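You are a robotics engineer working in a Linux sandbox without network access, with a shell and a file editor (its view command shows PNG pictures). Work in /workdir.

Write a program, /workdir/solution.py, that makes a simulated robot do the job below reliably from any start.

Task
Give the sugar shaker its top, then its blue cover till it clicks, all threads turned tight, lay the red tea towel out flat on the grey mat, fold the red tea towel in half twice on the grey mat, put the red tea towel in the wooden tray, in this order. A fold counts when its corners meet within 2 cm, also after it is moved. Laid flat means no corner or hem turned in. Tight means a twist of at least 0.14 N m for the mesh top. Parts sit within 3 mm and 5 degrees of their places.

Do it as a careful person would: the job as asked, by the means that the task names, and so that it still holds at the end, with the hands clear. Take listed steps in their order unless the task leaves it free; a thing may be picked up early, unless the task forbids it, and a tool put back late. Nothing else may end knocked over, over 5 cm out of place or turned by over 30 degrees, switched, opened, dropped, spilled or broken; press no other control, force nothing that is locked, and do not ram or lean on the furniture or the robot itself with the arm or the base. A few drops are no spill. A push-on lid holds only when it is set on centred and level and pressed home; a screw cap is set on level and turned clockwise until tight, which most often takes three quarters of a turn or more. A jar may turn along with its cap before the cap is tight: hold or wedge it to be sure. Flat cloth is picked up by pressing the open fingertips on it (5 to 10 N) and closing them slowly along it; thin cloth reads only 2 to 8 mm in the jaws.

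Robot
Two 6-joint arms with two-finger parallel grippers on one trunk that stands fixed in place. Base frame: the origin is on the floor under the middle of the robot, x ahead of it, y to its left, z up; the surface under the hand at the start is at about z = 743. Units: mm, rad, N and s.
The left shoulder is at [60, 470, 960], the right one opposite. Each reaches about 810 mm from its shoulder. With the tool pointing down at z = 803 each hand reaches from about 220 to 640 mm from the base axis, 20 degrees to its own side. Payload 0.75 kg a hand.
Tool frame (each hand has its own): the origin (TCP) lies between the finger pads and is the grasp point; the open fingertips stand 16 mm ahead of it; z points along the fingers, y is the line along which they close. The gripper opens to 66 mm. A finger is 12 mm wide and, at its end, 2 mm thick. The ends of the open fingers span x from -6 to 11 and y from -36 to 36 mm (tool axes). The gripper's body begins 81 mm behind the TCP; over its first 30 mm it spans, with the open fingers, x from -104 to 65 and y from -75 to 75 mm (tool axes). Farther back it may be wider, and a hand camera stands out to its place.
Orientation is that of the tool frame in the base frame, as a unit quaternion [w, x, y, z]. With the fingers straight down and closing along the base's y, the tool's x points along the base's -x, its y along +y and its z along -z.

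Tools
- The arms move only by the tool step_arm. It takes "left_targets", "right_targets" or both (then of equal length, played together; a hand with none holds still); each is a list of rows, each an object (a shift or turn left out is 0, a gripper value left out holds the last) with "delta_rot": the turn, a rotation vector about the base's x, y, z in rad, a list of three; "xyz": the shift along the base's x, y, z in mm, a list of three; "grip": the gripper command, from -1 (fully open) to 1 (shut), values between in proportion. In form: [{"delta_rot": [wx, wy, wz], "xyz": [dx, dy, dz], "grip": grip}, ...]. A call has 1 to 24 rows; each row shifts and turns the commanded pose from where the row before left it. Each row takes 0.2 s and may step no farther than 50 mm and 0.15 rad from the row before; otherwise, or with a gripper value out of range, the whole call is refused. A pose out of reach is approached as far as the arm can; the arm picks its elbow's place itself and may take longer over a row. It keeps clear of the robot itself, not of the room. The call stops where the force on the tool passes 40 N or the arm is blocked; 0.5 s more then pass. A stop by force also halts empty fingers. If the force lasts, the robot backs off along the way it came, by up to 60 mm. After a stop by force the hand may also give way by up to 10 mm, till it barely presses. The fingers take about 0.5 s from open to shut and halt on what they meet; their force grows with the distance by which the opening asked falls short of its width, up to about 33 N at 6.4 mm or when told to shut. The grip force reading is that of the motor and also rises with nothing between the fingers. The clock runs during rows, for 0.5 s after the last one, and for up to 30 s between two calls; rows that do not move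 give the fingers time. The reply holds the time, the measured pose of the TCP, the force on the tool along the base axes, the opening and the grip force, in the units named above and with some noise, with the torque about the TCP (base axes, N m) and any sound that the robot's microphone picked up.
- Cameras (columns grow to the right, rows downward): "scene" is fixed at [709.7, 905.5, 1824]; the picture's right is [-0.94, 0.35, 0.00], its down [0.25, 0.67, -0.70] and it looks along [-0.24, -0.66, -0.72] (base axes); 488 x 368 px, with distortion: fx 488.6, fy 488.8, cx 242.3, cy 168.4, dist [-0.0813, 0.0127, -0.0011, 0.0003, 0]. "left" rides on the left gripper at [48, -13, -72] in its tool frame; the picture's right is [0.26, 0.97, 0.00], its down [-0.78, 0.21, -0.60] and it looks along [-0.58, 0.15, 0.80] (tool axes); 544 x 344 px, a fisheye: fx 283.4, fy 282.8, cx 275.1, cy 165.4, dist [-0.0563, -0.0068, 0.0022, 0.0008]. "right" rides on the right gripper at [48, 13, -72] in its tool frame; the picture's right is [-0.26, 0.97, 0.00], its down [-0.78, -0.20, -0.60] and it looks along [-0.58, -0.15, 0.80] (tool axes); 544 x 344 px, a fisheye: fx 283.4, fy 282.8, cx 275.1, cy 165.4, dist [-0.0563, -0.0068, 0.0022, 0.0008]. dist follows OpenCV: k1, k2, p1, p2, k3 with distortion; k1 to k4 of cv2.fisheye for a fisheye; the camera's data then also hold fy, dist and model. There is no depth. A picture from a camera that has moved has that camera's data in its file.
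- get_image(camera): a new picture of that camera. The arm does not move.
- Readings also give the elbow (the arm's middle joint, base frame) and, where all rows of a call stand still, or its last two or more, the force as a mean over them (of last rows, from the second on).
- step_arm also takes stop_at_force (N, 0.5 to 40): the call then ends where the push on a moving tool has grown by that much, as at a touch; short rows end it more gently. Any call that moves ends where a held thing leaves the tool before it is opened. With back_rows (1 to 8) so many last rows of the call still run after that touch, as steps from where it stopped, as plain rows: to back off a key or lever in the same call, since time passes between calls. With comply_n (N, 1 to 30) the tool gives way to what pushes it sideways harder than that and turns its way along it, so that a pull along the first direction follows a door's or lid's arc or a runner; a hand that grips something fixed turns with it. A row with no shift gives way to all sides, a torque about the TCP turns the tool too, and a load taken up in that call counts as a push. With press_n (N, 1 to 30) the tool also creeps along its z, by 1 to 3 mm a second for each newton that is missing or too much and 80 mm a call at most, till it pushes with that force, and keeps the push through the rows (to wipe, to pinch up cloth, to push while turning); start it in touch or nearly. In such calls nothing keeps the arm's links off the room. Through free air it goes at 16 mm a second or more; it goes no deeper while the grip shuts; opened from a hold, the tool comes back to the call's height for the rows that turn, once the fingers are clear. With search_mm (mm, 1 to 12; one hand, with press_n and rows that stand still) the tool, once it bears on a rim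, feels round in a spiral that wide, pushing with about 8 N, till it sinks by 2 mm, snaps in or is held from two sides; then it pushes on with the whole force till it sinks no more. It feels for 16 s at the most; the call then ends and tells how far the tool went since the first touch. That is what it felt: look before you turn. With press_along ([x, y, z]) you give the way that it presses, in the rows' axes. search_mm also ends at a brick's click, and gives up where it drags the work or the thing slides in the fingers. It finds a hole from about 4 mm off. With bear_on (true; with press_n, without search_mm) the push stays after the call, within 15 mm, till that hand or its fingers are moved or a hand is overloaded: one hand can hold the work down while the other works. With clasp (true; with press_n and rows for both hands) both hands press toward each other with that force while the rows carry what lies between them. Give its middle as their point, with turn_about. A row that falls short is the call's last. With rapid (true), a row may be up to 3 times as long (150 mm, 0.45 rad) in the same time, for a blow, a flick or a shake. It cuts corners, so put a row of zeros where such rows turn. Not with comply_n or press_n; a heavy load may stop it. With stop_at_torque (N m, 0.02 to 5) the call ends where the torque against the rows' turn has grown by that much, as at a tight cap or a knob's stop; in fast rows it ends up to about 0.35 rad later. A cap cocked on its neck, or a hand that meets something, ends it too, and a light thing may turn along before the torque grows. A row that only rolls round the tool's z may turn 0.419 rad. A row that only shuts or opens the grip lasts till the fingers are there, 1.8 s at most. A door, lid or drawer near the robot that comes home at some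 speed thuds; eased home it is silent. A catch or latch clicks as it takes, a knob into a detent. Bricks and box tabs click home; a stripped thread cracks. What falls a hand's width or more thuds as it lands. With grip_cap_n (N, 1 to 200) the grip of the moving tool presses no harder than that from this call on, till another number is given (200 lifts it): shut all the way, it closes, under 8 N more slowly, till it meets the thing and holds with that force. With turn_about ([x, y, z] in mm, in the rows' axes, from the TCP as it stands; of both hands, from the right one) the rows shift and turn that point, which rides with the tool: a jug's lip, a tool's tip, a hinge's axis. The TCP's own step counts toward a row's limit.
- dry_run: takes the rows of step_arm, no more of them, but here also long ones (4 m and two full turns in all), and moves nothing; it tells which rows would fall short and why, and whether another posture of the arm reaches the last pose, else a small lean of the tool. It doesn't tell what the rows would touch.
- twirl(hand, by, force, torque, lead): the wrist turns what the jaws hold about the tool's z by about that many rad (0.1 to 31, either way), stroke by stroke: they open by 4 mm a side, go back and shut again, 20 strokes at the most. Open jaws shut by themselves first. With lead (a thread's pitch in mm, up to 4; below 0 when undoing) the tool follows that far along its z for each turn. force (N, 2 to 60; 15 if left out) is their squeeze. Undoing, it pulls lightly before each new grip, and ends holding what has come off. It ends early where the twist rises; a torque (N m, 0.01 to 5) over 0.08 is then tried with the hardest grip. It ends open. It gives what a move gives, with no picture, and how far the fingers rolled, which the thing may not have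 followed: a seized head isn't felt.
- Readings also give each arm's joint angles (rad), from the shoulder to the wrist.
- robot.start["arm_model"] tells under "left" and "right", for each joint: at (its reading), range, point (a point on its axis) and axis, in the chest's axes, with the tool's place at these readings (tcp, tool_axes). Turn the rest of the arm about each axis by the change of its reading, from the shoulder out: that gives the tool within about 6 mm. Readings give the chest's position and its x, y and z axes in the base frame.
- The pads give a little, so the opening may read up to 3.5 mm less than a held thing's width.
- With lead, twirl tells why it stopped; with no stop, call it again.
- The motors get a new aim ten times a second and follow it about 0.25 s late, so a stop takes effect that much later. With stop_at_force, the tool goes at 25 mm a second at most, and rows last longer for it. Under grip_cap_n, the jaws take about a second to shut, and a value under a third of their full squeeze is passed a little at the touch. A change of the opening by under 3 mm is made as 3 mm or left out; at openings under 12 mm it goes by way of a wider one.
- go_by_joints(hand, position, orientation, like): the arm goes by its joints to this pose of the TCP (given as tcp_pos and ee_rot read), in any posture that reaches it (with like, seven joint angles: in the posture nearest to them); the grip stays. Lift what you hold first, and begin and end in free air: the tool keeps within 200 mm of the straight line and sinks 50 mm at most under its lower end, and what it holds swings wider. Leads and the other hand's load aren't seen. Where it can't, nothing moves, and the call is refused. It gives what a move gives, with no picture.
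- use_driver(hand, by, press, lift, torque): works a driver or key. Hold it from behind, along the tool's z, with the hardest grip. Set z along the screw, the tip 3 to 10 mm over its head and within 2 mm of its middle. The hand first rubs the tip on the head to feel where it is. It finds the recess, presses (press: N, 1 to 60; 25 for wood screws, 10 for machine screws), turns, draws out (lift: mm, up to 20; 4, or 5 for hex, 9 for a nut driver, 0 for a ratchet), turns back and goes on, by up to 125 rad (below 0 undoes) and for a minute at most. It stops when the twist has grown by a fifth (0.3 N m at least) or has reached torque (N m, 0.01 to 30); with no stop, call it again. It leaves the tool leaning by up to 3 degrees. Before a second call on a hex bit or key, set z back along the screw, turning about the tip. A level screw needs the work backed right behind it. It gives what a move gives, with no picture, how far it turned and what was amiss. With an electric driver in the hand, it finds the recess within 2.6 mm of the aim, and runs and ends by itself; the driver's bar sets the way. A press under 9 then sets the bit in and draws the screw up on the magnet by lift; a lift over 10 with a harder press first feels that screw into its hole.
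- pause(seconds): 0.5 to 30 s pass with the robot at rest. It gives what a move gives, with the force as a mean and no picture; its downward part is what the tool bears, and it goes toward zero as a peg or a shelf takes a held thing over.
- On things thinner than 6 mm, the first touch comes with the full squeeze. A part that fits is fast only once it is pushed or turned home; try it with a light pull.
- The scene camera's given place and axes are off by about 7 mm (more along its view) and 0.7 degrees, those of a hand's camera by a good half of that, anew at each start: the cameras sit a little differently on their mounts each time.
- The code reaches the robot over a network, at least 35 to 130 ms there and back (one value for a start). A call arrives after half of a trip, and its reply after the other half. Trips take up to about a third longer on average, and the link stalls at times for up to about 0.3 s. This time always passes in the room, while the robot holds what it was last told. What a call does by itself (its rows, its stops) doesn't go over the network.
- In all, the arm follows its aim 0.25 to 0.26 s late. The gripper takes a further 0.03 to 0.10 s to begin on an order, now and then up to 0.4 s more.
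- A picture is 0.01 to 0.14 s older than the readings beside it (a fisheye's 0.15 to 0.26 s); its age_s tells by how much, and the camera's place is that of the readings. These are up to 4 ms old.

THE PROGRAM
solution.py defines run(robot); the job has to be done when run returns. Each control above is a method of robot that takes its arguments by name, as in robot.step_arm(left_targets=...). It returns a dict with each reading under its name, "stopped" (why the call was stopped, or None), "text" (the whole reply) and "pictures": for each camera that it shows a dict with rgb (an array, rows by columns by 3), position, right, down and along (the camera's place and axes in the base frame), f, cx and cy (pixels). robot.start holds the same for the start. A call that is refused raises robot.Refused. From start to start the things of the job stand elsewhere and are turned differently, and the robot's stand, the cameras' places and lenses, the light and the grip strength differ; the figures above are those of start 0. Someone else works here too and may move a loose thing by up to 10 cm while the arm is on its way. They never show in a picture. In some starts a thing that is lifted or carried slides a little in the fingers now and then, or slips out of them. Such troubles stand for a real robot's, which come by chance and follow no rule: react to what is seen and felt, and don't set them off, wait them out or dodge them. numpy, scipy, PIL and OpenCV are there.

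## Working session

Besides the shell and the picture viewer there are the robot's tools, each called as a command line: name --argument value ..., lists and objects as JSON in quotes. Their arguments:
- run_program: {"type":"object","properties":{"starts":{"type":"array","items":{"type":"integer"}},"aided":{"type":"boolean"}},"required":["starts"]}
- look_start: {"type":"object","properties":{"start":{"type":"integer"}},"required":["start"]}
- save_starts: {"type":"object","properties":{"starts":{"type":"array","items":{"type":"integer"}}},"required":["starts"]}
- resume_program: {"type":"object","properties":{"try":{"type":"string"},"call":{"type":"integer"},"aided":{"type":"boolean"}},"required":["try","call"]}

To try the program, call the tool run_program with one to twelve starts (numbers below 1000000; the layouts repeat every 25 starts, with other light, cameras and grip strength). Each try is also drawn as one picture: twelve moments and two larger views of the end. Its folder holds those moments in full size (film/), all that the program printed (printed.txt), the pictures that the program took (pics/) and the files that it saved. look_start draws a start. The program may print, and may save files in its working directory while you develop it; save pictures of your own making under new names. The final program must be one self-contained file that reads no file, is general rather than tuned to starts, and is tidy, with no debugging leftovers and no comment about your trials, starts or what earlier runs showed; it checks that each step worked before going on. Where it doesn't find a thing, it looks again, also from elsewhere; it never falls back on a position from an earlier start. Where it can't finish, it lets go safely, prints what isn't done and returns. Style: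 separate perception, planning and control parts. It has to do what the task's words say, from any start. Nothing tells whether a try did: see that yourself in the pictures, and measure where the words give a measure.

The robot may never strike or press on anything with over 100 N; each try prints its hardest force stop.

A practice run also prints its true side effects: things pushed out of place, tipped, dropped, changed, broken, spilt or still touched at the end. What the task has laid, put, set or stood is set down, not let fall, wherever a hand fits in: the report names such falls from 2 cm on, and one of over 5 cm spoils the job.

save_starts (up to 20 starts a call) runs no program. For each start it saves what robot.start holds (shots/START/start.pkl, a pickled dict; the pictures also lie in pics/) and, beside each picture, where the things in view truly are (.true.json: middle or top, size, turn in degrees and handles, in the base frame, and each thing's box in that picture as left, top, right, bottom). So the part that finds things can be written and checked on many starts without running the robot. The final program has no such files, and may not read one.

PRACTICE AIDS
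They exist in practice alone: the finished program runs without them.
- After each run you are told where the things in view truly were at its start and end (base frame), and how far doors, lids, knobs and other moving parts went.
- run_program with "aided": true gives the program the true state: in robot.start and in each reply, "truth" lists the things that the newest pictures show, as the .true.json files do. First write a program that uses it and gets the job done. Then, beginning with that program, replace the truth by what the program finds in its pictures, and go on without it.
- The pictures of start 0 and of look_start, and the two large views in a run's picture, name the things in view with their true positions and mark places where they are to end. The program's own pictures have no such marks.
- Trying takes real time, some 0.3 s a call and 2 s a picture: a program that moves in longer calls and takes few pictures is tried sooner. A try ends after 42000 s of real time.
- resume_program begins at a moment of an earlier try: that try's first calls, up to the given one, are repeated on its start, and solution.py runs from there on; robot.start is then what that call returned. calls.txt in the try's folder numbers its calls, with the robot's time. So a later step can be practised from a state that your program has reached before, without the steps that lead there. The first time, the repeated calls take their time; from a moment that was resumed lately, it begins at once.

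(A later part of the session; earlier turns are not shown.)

View /workdir/view/a.png

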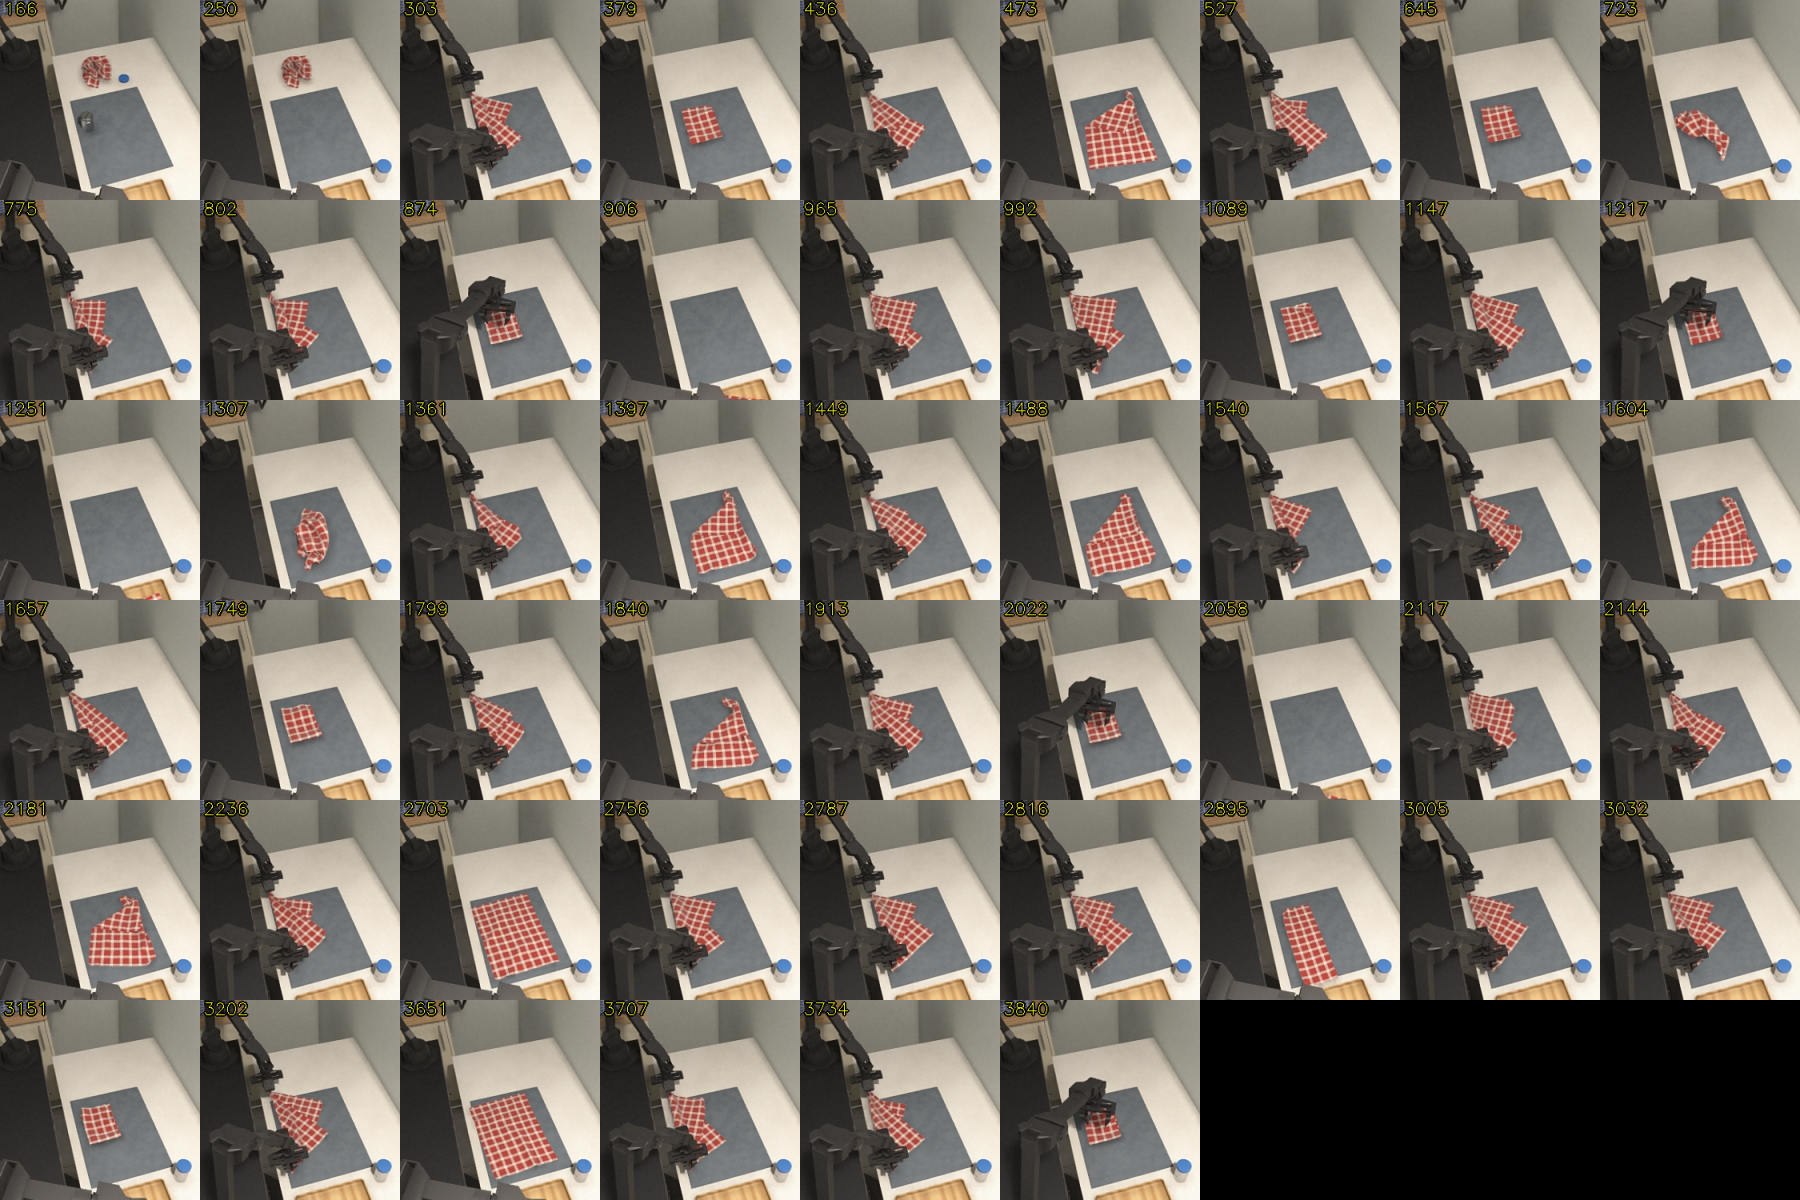

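```bash
cd /workdir; ls; wc -l src/*.py solution.py; ls -d tries/* 2>/dev/null | tail -5
```

```text
dev
pics
runs
shots
solution.py
src
start0
view
   162 src/00_head.py
   273 src/10_camera.py
   232 src/20_cloth_vision.py
   188 src/30_part_vision.py
   254 src/50_control.py
   108 src/60_setup.py
   516 src/65_shaker.py
    96 src/68_cloth.py
   406 src/70_spread.py
   218 src/74_fold.py
    21 src/90_run.py
  2479 solution.py
  4953 total
```

```bash
cd /workdir; cat src/65_shaker.py
```

```text
# ======================================================================================
# Planning: finding and moving the shaker's parts
# ======================================================================================

EASY_REACH = 695.0


def carrying_height(part):
    """Low, yet so high that a part that slips falls clear of the fingers and is not dragged over."""
    return max(30.0, part.grip_depth + 15) * UP


def beyond_mat(rig, point):
    """How far a point lies outside the mat's edges."""
    return np.max(np.abs(carry(inverse(mat_frame(rig.calibration.mat)), point)[:2]) - MAT_SIZE / 2)


def foot_at(rig, part, point):
    """The place of the part's foot when it stands at this point of the table or the mat."""
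    return at_height(point, part.level + (MAT_Z if beyond_mat(rig, point) < 10 else TABLE_Z))


def work_place(rig):
    """A place on the mat that both hands reach from straight above."""
    return np.array([rig.calibration.mat[0] - MAT_SIZE[0] / 2 + 55, 0.0, MAT_Z])


def staging_place(rig, hand):
    mat = rig.calibration.mat
    return np.array([work_place(rig)[0] + 50, np.clip(SIDE[hand] * 150, mat[1] - 195, mat[1] + 195), MAT_Z])


def relay_place(rig):
    return work_place(rig) + [115.0, 0.0, 0.0]


def parking_place(rig, found):
    """Where the can was found, or as near to there as is clear of the mat and in easy reach."""
    arm = rig.arms[nearest_hand(rig, found)]
    off_corner = rig.calibration.mat[:2] + (MAT_SIZE / 2 + 55) * [1, SIDE[arm.hand]]
    for place in np.linspace(found, at_height(off_corner, TABLE_Z), 20):
        if arm.distance(place) < EASY_REACH and beyond_mat(rig, place) > 45:
            break
    return place


def upright(arm, point):
    return tool_pose(np.zeros(3), arm.bearing(point))


def search_targets(rig, parts, hints):
    """Where to look for a part: the hints, what the scene camera suggests, then the rest of the table."""
    yield from hints
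    retire(rig, HANDS)
    scene, landmark = rig.look("scene"), TOP if parts[0] is CAN else parts[0]
    for pair in zip(*(spot_part([scene], part, TABLE_AREA)[:2] for part in (landmark, parts[0]))):
        yield from pair
    for x, y in itertools.product((660.0, 420.0), (-300.0, 300.0, -100.0, 100.0, -500.0, 500.0)):
        yield np.array([x, y, TABLE_Z])


def find_part(rig, parts, hints):
    """Looks for one of the parts; gives which it is and the place of its foot."""
    searched = []
    for target in search_targets(rig, parts, hints):
        if any(length((target - done)[:2]) < 90 for done in searched):
            continue
        for _ in range(2):
            hand = nearest_hand(rig, target)
            if rig.arms[hand].distance(target) > 830:
                break
            searched.append(target)
            retire(rig, [other(hand)])
            rise(rig, [hand], 890.0)
            cameras = [look_down(rig, {hand: target}, 270.0, swing)[0] for swing in (-0.25, 0.25)]
            match = match_parts(cameras, parts, target, work_place(rig) if TOP in parts else None)
            if match is None:
                break
            part, target, sure = match
            if sure:
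                return part, foot_at(rig, part, target)
    raise Failure(f"the {parts[0].name} was not found")


def measure_part(cameras, part, foot, spread=(4, 4, 1.5)):
    """The frame of a part whose place is nearly known; less of its outline is asked of a view from the side."""
    pose, score = fit_part(cameras, part, foot, spread)
    steepness = max(unit(camera.position - foot - part.height * UP)[2] for camera in cameras)
    if score < np.interp(steepness, (0.2, 0.6), (SIDE_ON_FIT, GOOD_FIT)):
        raise Failure(f"the {part.name} is not where it was")
    return pose


def grasp_pose(part, foot, axes):
    """The fingers on both sides of a part, their ends its grip depth below its top."""
    axes = axes[:3, :3]
    pad, lowest = axes @ [min(5.0, 0.5 + 15 * abs(axes[2, 0])), 0.0, 9.0], (axes @ [10.0, 0.0, 15.5])[2]
    return frame(at_height(foot - pad, foot[2] + part.height - part.grip_depth - lowest), axes)


def holds_part(arm):
    return 50.0 < arm.opening < 58.0


def seat_in_hand(rig, hand, part, seat):
    """The place of a held part's foot in the tool's frame, measured anew, and its tilt."""
    if not holds_part(rig.arms[hand]):
        raise Failure(f"the {part.name} slipped out of the fingers")
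    camera, tool = rig.look(hand, hide_arms=False), rig.arms[hand].pose
    pose = measure_part([camera], part, carry(tool, seat), (4, 4, 5, 0.04, 0.04))
    return carry(inverse(tool), pose[:3, 3]), np.arccos(pose[2, 2])


def close_on_part(rig, hand, part, foot, axes):
    """Centres the open fingers on the part between them and shuts them; gives its foot in the tool's frame."""
    arm = rig.arms[hand]
    foot = at_height(measure_part([rig.look(hand)], part, foot)[:3, 3], foot[2])
    if pose_gap(arm.pose, grasp_pose(part, foot, axes))[0] > 2.0:
        rig.settle({hand: grasp_pose(part, foot, axes)}, tolerance=2.0, speed=50.0)
    seat = carry(inverse(arm.pose), foot) * [1, 0, 1]
    rig.hold_still([hand], [SHUT, None])
    if not holds_part(arm):
        raise Failure(f"the fingers missed the {part.name}")
    return seat


def grip_part(rig, hand, part, foot, axes, roll=0.0):
    """Takes hold of a part after close looks; gives its foot in the tool's frame, and its shape as it lay."""
    back = -axes[:3, 2]
    clear = part.grip_depth / back[2]
    rig.move({hand: shifted(grasp_pose(part, foot, axes), (clear + 70) * back)}, grip=OPEN, speed=240.0)
    if roll:
        rig.roll(hand, roll)
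        axes = axes[:3, :3] @ turn(roll * UP)
    rig.move({hand: shifted(grasp_pose(part, foot, axes), (clear + 14) * back)}, speed=120.0, rest=3)
    camera = rig.look(hand)
    if part in (TOP, COVER) and lies_overturned(camera, part, foot):
        part = OVERTURNED[part.name]
    foot = at_height(measure_part([camera], part, foot)[:3, 3], foot[2])
    pose = grasp_pose(part, foot, axes)
    if rig.settle({hand: shifted(pose, (clear + 8) * back)}, speed=60.0) < 7:
        rig.move({hand: pose}, speed=60.0, rest=2)
    if pose_gap(rig.arms[hand].pose, pose)[0] > 7:
        raise Failure(f"the fingers did not get round the {part.name}")
    return close_on_part(rig, hand, part, foot, axes), part


def holding(axes, seat, foot):
    """The pose with these axes that brings a held part's foot to a place."""
    return frame(foot - axes[:3, :3] @ seat, axes[:3, :3])


def carry_part(rig, hand, part, route, **options):
    rig.move({hand: route}, **options)
    if not holds_part(rig.arms[hand]):
        raise Failure(f"the {part.name} slipped out of the fingers")
    rig.arms[hand].confirm(route)


def release_part(rig, hand, part):
    arm = rig.arms[hand]
    rig.hold_still([hand], [OPEN])
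    back = -arm.pose[:3, 2]
    rig.move({hand: shifted(arm.pose, (part.grip_depth / max(back[2], 0.4) + 20) * back)}, speed=100.0, rest=2)


def lower_till_borne(rig, hand):
    """Lowers a hand till what it holds stands on something; gives how far it sank."""
    arm = rig.arms[hand]
    heights = [arm.position[2]]
    for _ in range(3):
        rig.hold_still([hand], [None] * 12, press_n=5.0, press_along=DOWN)
        heights.append(arm.position[2])
        if heights[-2] - heights[-1] < 4:
            break
    rig.move({hand: arm.pose})
    return heights[0] - heights[-1]


def set_down(rig, hand, part, seat, foot):
    axes = rig.arms[hand].pose
    rig.move({hand: holding(axes, seat, foot + 8 * UP)}, speed=80.0, rest=1)
    rig.move({hand: holding(axes, seat, foot - 1.5 * UP)}, speed=40.0, rest=2)
    if part.level > 0 and lower_till_borne(rig, hand) > 15:
        raise Failure(f"the can is no longer under the {part.name}")
    release_part(rig, hand, part)


def carrying_route(rig, arm, part, foot, goal):
    """Three places, round what lies beside the mat, with the tool's axes at the least lean that reaches them all."""
    near, far = sorted((foot, goal), key=lambda place: place[0])
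    mat = rig.calibration.mat
    corner = np.array([min(far[0], mat[0] + 160), mat[1] + SIDE[arm.hand] * 205, max(near[2], far[2])])
    if (far[1] - corner[1]) * (near[1] - corner[1]) > 0:
        corner = (near + far) / 2
    twist = -0.3 if length((near - relay_place(rig))[:2]) < 30 else 0.7
    for lean in np.arange(0.0, 1.0, 0.05):
        ends = [arm.bearing(near) + SIDE[arm.hand] * twist * (lean > 0.5), arm.bearing(far)]
        route = [(place, tool_pose(np.zeros(3), azimuth, lean))
                 for place, azimuth in zip((near, corner, far), np.linspace(*ends, 3))]
        poses = [shifted(grasp_pose(part, *station), z * UP) for station in route for z in (0, 45)]
        if all(map(arm.reaches, poses)):
            break
    if max(arm.joints_for(pose)[1] for pose in poses) > 1:
        raise Failure(f"the {part.name} is out of reach")
    return route if near is foot else route[::-1]


def move_part(rig, part, foot, goal):
    """Carries a part low over the table, or over the can if that is in the way; both hands may take a turn."""
    if foot[1] * goal[1] < 0 and min(abs(foot[1]), abs(goal[1])) > 25:
        relay = foot_at(rig, part, relay_place(rig))
        move_part(rig, part, foot, relay)
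        foot = relay
    hand = nearest_hand(rig, max((foot, goal), key=lambda place: abs(place[1])))
    arm = rig.arms[hand]
    retire(rig, [other(hand)])
    rise(rig, [hand], 890.0)
    first, *route = carrying_route(rig, arm, part, foot, goal)
    passes_can = part in (TOP, COVER) and length(np.linspace(route[0][0], [foot, goal]) - work_place(rig)).min() < 75
    height = (COVER_ON_TOP.level + 25) * UP if passes_can else carrying_height(part)
    seat, part = grip_part(rig, hand, part, *first)
    carry_part(rig, hand, part, shifted(arm.pose, height), speed=100.0)
    carry_part(rig, hand, part, [holding(axes, seat, place + height) for place, axes in route], speed=150.0, rest=3)
    set_down(rig, hand, part, seat_in_hand(rig, hand, part, seat)[0], goal)
    if part.level > 0:
        measure_part([rig.look(hand)], part, goal)


def turn_over(rig, hand, part, seat):
    """Passes a part that is held upside down to the other hand, which stands it on the mat."""
    giver, taker = rig.arms[hand], rig.arms[other(hand)]
    carry_part(rig, hand, part, shifted(giver.pose, 160 * UP), speed=150.0)
    carry_part(rig, hand, part, giver.sweep(facing(hand, relay_place(rig) + 180 * UP, np.pi / 2)), speed=150.0, rest=2)
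    axes = tool_pose(np.zeros(3), SIDE[hand] * np.pi / 2, np.pi / 2, SIDE[hand] * np.pi / 2)
    grip = holding(axes, seat, carry(giver.pose, seat - part.height * UP))
    far, near = (shifted(grip, -gap * axes[:3, 2]) for gap in (100.0, 45.0))
    rig.settle({taker.hand: taker.sweep(far) + [near]}, grip=OPEN)
    rig.move({taker.hand: grip}, speed=60.0, rest=1)
    rig.hold_still([taker.hand], [SHUT, None])
    keeper, idle = (taker, giver) if holds_part(taker) else (giver, taker)
    release_part(rig, idle.hand, part)
    rig.move({idle.hand: idle.sweep(rest_pose(idle.hand))})
    place = staging_place(rig, keeper.hand)
    above = holding(upright(keeper, place), seat, place + 160 * UP)
    carry_part(rig, keeper.hand, part, keeper.sweep(above), speed=150.0)
    set_down(rig, keeper.hand, part, seat, place)


def put_back(rig):
    """Lowers what a hand still holds onto whatever is under it, lets go and lifts the hands."""
    for arm in sorted(rig.arms.values(), key=lambda arm: (holds_part(arm), -arm.pose[2, 2])):
        if holds_part(arm) and not holds_part(rig.arms[other(arm.hand)]):
            lower_till_borne(rig, arm.hand)
        if arm.opening < FULL_OPENING - 3:
            rig.hold_still([arm.hand], [OPEN])
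        if arm.position[2] < 890:
            rig.move({arm.hand: shifted(arm.pose, -60 * arm.pose[:3, 2])}, speed=100.0)
    rise(rig, HANDS, 900.0)


def stand_up(rig, cover, angle):
    """Stands the fallen shaker on the mat, or lays it there if the hand cannot get behind it; gives the place."""
    middle = cover - 38 * level_direction(angle)
    arm = rig.arms[nearest_hand(rig, middle)]
    hand, goal = arm.hand, staging_place(rig, arm.hand)
    start = tool_pose(middle, angle, -0.45)
    route = [tool_pose(goal + 53 * UP, arm.bearing(goal) - SIDE[hand] * swing, lean)
             for swing, lean in ((0.0, 0.0), (0.95, 0.2), (0.95, np.pi / 2 - 0.45))]
    if not all(arm.reaches(shifted(start, shift)) for shift in (np.zeros(3), -75 * start[:3, 2])):
        azimuth = min(angle, angle + np.pi, key=lambda azimuth: abs(wrap(azimuth - arm.bearing(middle))))
        start = arm.leaned(middle - 8 * UP, tool_pose(middle, azimuth))
        route = [tip_pose(goal + 20 * UP, turn((arm.bearing(goal) + 0.6 - azimuth) * UP) @ start[:3, :3])]
    retire(rig, [other(hand)])
    rig.move({hand: [arm.leaned(middle + 110 * UP, axes) for axes in (upright(arm, middle), start)]}, grip=OPEN)
    rig.settle({hand: shifted(start, -55 * start[:3, 2])}, speed=100.0)
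    rig.move({hand: start}, speed=60.0, rest=1)
    rig.hold_still([hand], [SHUT, None])
    for poses in (shifted(arm.pose, 45 * UP), [shifted(pose, 30 * UP) for pose in route], shifted(route[-1], 5 * UP)):
        carry_part(rig, hand, CAN, poses, speed=100.0)
    put_back(rig)
    return goal


def rescue_shaker(rig):
    """Lets go, and stands the covered shaker up again if it has fallen over near a hand."""
    put_back(rig)
    for target in [arm.position for arm in rig.arms.values() if abs(arm.position[1]) < 560]:
        for _ in range(5):
            cameras = look_twice(rig, nearest_hand(rig, target), target, 270.0)
            fallen = None if match_parts(cameras, [COVER_ON_TOP], target) else spot_fallen_shaker(cameras)
            if fallen is None:
                break
            target = stand_up(rig, *fallen)


def persist(rig, step, tries, recover=put_back):
    """Runs a step, which is told how many tries have failed, until it works; an unusable picture fails it too."""
    for count in range(tries):
        try:
            return step(count)
        except (Failure, ValueError, cv2.error) as failure:
            print("Setback:", failure)
            with contextlib.suppress(Failure):
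                recover(rig)
            if count == tries - 1:
                raise Failure(failure) from failure


def fetch_part(rig, parts, goals, hints=()):
    """Finds one of the parts and stands it at its goal; gives which it is, its foot and where it was found."""
    found, hints = [], list(hints)

    def step(count):
        if count:
            hints[:0] = [arm.position for arm in rig.arms.values() if abs(arm.position[1]) < 560] + found[-1:]
        part, foot = find_part(rig, parts, hints)
        found.append(foot)
        goal = foot_at(rig, part, goals[parts.index(part)])
        if length((foot - goal)[:2]) > 12:
            move_part(rig, part, foot, goal)
            foot = goal
        return part, foot, found[0]

    return persist(rig, step, 5, rescue_shaker if COVER_ON_TOP in parts else put_back)


# ======================================================================================
# Planning: assembling the shaker
# ======================================================================================

WOUND_BACK = -2.75
TIGHT_TORQUE = 0.3
SCREWING_LIFT = 48.0
DRIFT_PER_NEWTON = 0.38


def swung(arm, point):
    """The tool's axes after the whole arm has swung to a point, which leaves the wrist's roll as it is."""
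    return turn((arm.bearing(point) - arm.bearing(arm.position)) * UP) @ arm.pose[:3, :3]


def return_part(rig, hand, part, seat, foot):
    """Takes a part that is held over the shaker back to where it stood."""
    arm = rig.arms[hand]
    if holds_part(arm):
        high = MAT_Z + COVER_ON_TOP.level + 40
        places = at_height(carry(arm.pose, seat), high), at_height(foot, high), foot + carrying_height(part)
        rig.move({hand: [holding(swung(arm, place), seat, place) for place in places]}, speed=150.0)


def set_on(rig, hand, part, foot, base, base_foot, roll=0.0):
    """Takes a part from straight above and sets it centred on the base part; gives its foot in the tool's frame."""
    arm = rig.arms[hand]
    seat, shape = grip_part(rig, hand, part, foot, upright(arm, foot), roll)
    if shape is not part:
        turn_over(rig, hand, part, seat)
        raise Failure(f"the {part.name} lay upside down")
    axes, mouth = swung(arm, base_foot), base_foot + base.height * UP
    sideways = axes[:3, 1] * np.sign(axes[:3, 1] @ (foot - mouth))
    try:
        carry_part(rig, hand, part, holding(axes, seat, at_height(foot, mouth[2] + 30)), speed=150.0)
        cameras = []
        hull = [32 * level_direction(angle) + z * UP for angle in np.arange(0, 6.2, 0.4) for z in (-3, part.height + 3)]
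        for side in (1, -1):
            carry_part(rig, hand, part, holding(axes, seat, mouth + 35 * UP + 68 * side * sideways - 8 * axes[:3, 0]),
                       speed=150.0, rest=3)
            cameras.append(rig.look(hand))
            cameras[-1].mask(carry(arm.pose, seat) + hull)
        mouth = measure_part(cameras, base, base_foot, (8, 8, 1.5))[:3, 3] + base.height * UP
        carry_part(rig, hand, part, holding(axes, seat, mouth + 25 * UP), speed=120.0, rest=3)
        seat, tilt = seat_in_hand(rig, hand, part, seat)
        if tilt > 0.14 or length(seat[:2]) > 5:
            raise Failure(f"the {part.name} slid in the fingers")
    except Failure:
        return_part(rig, hand, part, seat, foot)
        raise
    rig.settle({hand: holding(axes, seat, mouth + 8 * UP)}, tolerance=1.0, speed=60.0)
    rig.move({hand: holding(axes, seat, mouth - 4 * UP)}, speed=30.0)
    return seat


def steady_can(rig, helper, axis):
    """Takes the lifted can from the side; gives the poses by which the hand can leave again."""
    grip = frame(at_height(axis, MAT_Z + SCREWING_LIFT + 36), facing(helper, np.zeros(3), 1.5)[:3, :3])
    grip = shifted(grip, -4 * grip[:3, 2])
    ready = shifted(grip, -85 * grip[:3, 2])
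    away = shifted(ready, [0, SIDE[helper] * 60, 110])
    rig.move({helper: [away, ready]}, grip=OPEN, speed=240.0)
    rig.settle({helper: shifted(grip, -50 * grip[:3, 2])}, tolerance=2.0, speed=100.0)
    rig.move({helper: grip}, speed=80.0)
    rig.hold_still([helper], [SHUT, None])
    return [ready, away]


def screwing_stroke(rig, hand, seat):
    """Takes a new hold of the top and turns it; gives its foot in the tool's frame and whether it is tight."""
    arm = rig.arms[hand]
    foot, place = carry(arm.pose, seat), arm.position
    rig.hold_still([hand], [OPEN])
    rig.roll(hand, WOUND_BACK - arm.joints[5])
    rig.move({hand: frame(place, arm.pose[:3, :3])}, speed=50.0, rest=2)
    foot = measure_part([rig.look(hand, hide_arms=False)], TOP, foot, (3, 3, 5, 0.04, 0.04))[:3, 3]
    axes = upright(arm, foot)[:3, :3] @ turn(WOUND_BACK * UP)
    rig.settle({hand: grasp_pose(TOP, foot, axes)}, tolerance=2.0, speed=50.0)
    seat = carry(inverse(arm.pose), foot) * [1, 0, 1]
    rig.hold_still([hand], [SHUT, None])
    if not holds_part(arm):
        raise Failure("the fingers missed the mesh top")
    rig.roll(hand, -2 * WOUND_BACK, 0.15, stop_at_torque=TIGHT_TORQUE / 2)
    for _ in range(40):
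        if arm.moment[2] > TIGHT_TORQUE or arm.joints[5] > -WOUND_BACK - 0.1:
            break
        rig.roll(hand, 0.03)
    return seat, arm.moment[2] > TIGHT_TORQUE


def screw_on_top(rig, base, foot, hints):
    """Starts the top on the standing can, lifts both, and turns it tight while the other hand holds the can."""
    hand, helper = "right", "left"
    arm, staging = rig.arms[hand], staging_place(rig, hand)
    if base is CAN:
        seat = set_on(rig, hand, TOP, fetch_part(rig, [TOP], [staging], hints)[1], CAN, foot, WOUND_BACK)
    else:
        retire(rig, [helper])
        seat = grip_part(rig, hand, TOP, foot, upright(arm, foot), WOUND_BACK)[0]
    rig.hold_still([hand], [None] * 3, press_n=6.0)
    rig.roll(hand, -2 * WOUND_BACK, 0.25, press_n=6.0)
    carry_part(rig, hand, TOP, shifted(arm.pose, SCREWING_LIFT * UP), speed=80.0, rest=2)
    way_out = steady_can(rig, helper, carry(arm.pose, seat))
    caught, tight = holds_part(rig.arms[helper]), False
    for _ in range(3 * caught):
        seat, tight = screwing_stroke(rig, hand, seat)
        if tight:
            break
    rig.hold_still([helper], [OPEN])
    rig.move({helper: way_out})
    if not caught:
        return_part(rig, hand, TOP, seat, staging)
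    if not tight:
        raise Failure("the mesh top did not screw tight")
    foot = foot_at(rig, TOP_ON_CAN, foot)
    set_down(rig, hand, TOP, seat_in_hand(rig, hand, TOP, seat)[0], foot)
    pose = measure_part([rig.look(hand)], TOP, foot, (4, 4, 5, 0.04, 0.04))
    if pose[2, 3] > foot[2] + 4.5:
        raise Failure("the mesh top does not sit down on the can")
    return foot_at(rig, TOP_ON_CAN, pose[:3, 3])


def press_till_click(rig, hand, foot):
    """Presses the cover's middle with two fingertips, harder and harder, till it is heard to click."""
    arm, face = rig.arms[hand], foot + COVER.height * UP
    axes, outward = upright(arm, face), level_direction(arm.bearing(face))
    rig.settle({hand: tip_pose(face + 12 * UP, axes)}, grip=grip_for(30.0), speed=80.0)
    rig.move({hand: tip_pose(face - UP, axes)}, speed=40.0)
    for force in (10.0, 15.0, 20.0, 25.0, 30.0):
        rows = [{"xyz": (-DRIFT_PER_NEWTON * 5.0 / 2 * outward).tolist()}] * 2 + [{"xyz": [0.0, 0.0, 0.0]}] * 3
        rig.send({hand: rows}, press_n=force)
        if rig.clicked:
            break
    rig.move({hand: arm.pose})
    rig.move({hand: shifted(arm.pose, 25 * UP)}, speed=80.0)
    rig.hold_still([hand], [OPEN])


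def click_on_cover(rig, base, foot, hints):
    hand = "left"
    arm = rig.arms[hand]
    if base is TOP_ON_CAN:
        cover = fetch_part(rig, [COVER], [staging_place(rig, hand)], hints)[1]
        rig.clicked = False
        seat = set_on(rig, hand, COVER, cover, TOP, foot)
    else:
        retire(rig, [other(hand)])
        rig.clicked = False
        seat = grip_part(rig, hand, COVER_ON_TOP, foot, upright(arm, foot), 1.2)[0]
    rig.hold_still([hand], [None] * 4, press_n=8.0)
    foot = foot_at(rig, COVER_ON_TOP, carry(arm.pose, seat))
    rig.move({hand: arm.pose})
    release_part(rig, hand, COVER)
    if not rig.clicked:
        foot = measure_part([rig.look(hand)], COVER, foot + UP, (4, 4, 5, 0.04, 0.04))[:3, 3]
        press_till_click(rig, hand, foot)
    if not rig.clicked:
        raise Failure("the blue cover did not click")


def assemble_shaker(rig):
    """Assembles the shaker on the mat and takes it back to where its can was found."""
    place = work_place(rig)
    _, can, found = fetch_part(rig, [CAN], [place])
    home = parking_place(rig, found)

    def shaker(parts, foot, count):
        """Its uppermost part and that part's foot; after a setback it is looked for and brought back."""
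        return fetch_part(rig, parts, [place, place], [place])[:2] if count else (parts[0], foot)

    def staged(count):
        """Where a setback may have left a loose part."""
        return [staging_place(rig, hand) for hand in HANDS] if count else []

    def add_top(count):
        return screw_on_top(rig, *shaker([CAN, TOP_ON_CAN], can, count), staged(count)[::-1] + [home])

    def add_cover(count):
        click_on_cover(rig, *shaker([TOP_ON_CAN, COVER_ON_TOP], top, count), staged(count))
        if fetch_part(rig, [COVER_ON_TOP, TOP_ON_CAN], [home, place], [place])[0] is TOP_ON_CAN:
            raise Failure("the blue cover came off")

    try:
        top = persist(rig, add_top, 8)
        persist(rig, add_cover, 8)
    except Failure:
        fetch_part(rig, [COVER_ON_TOP, TOP_ON_CAN, CAN], [home] * 3, [place])
        raise
```

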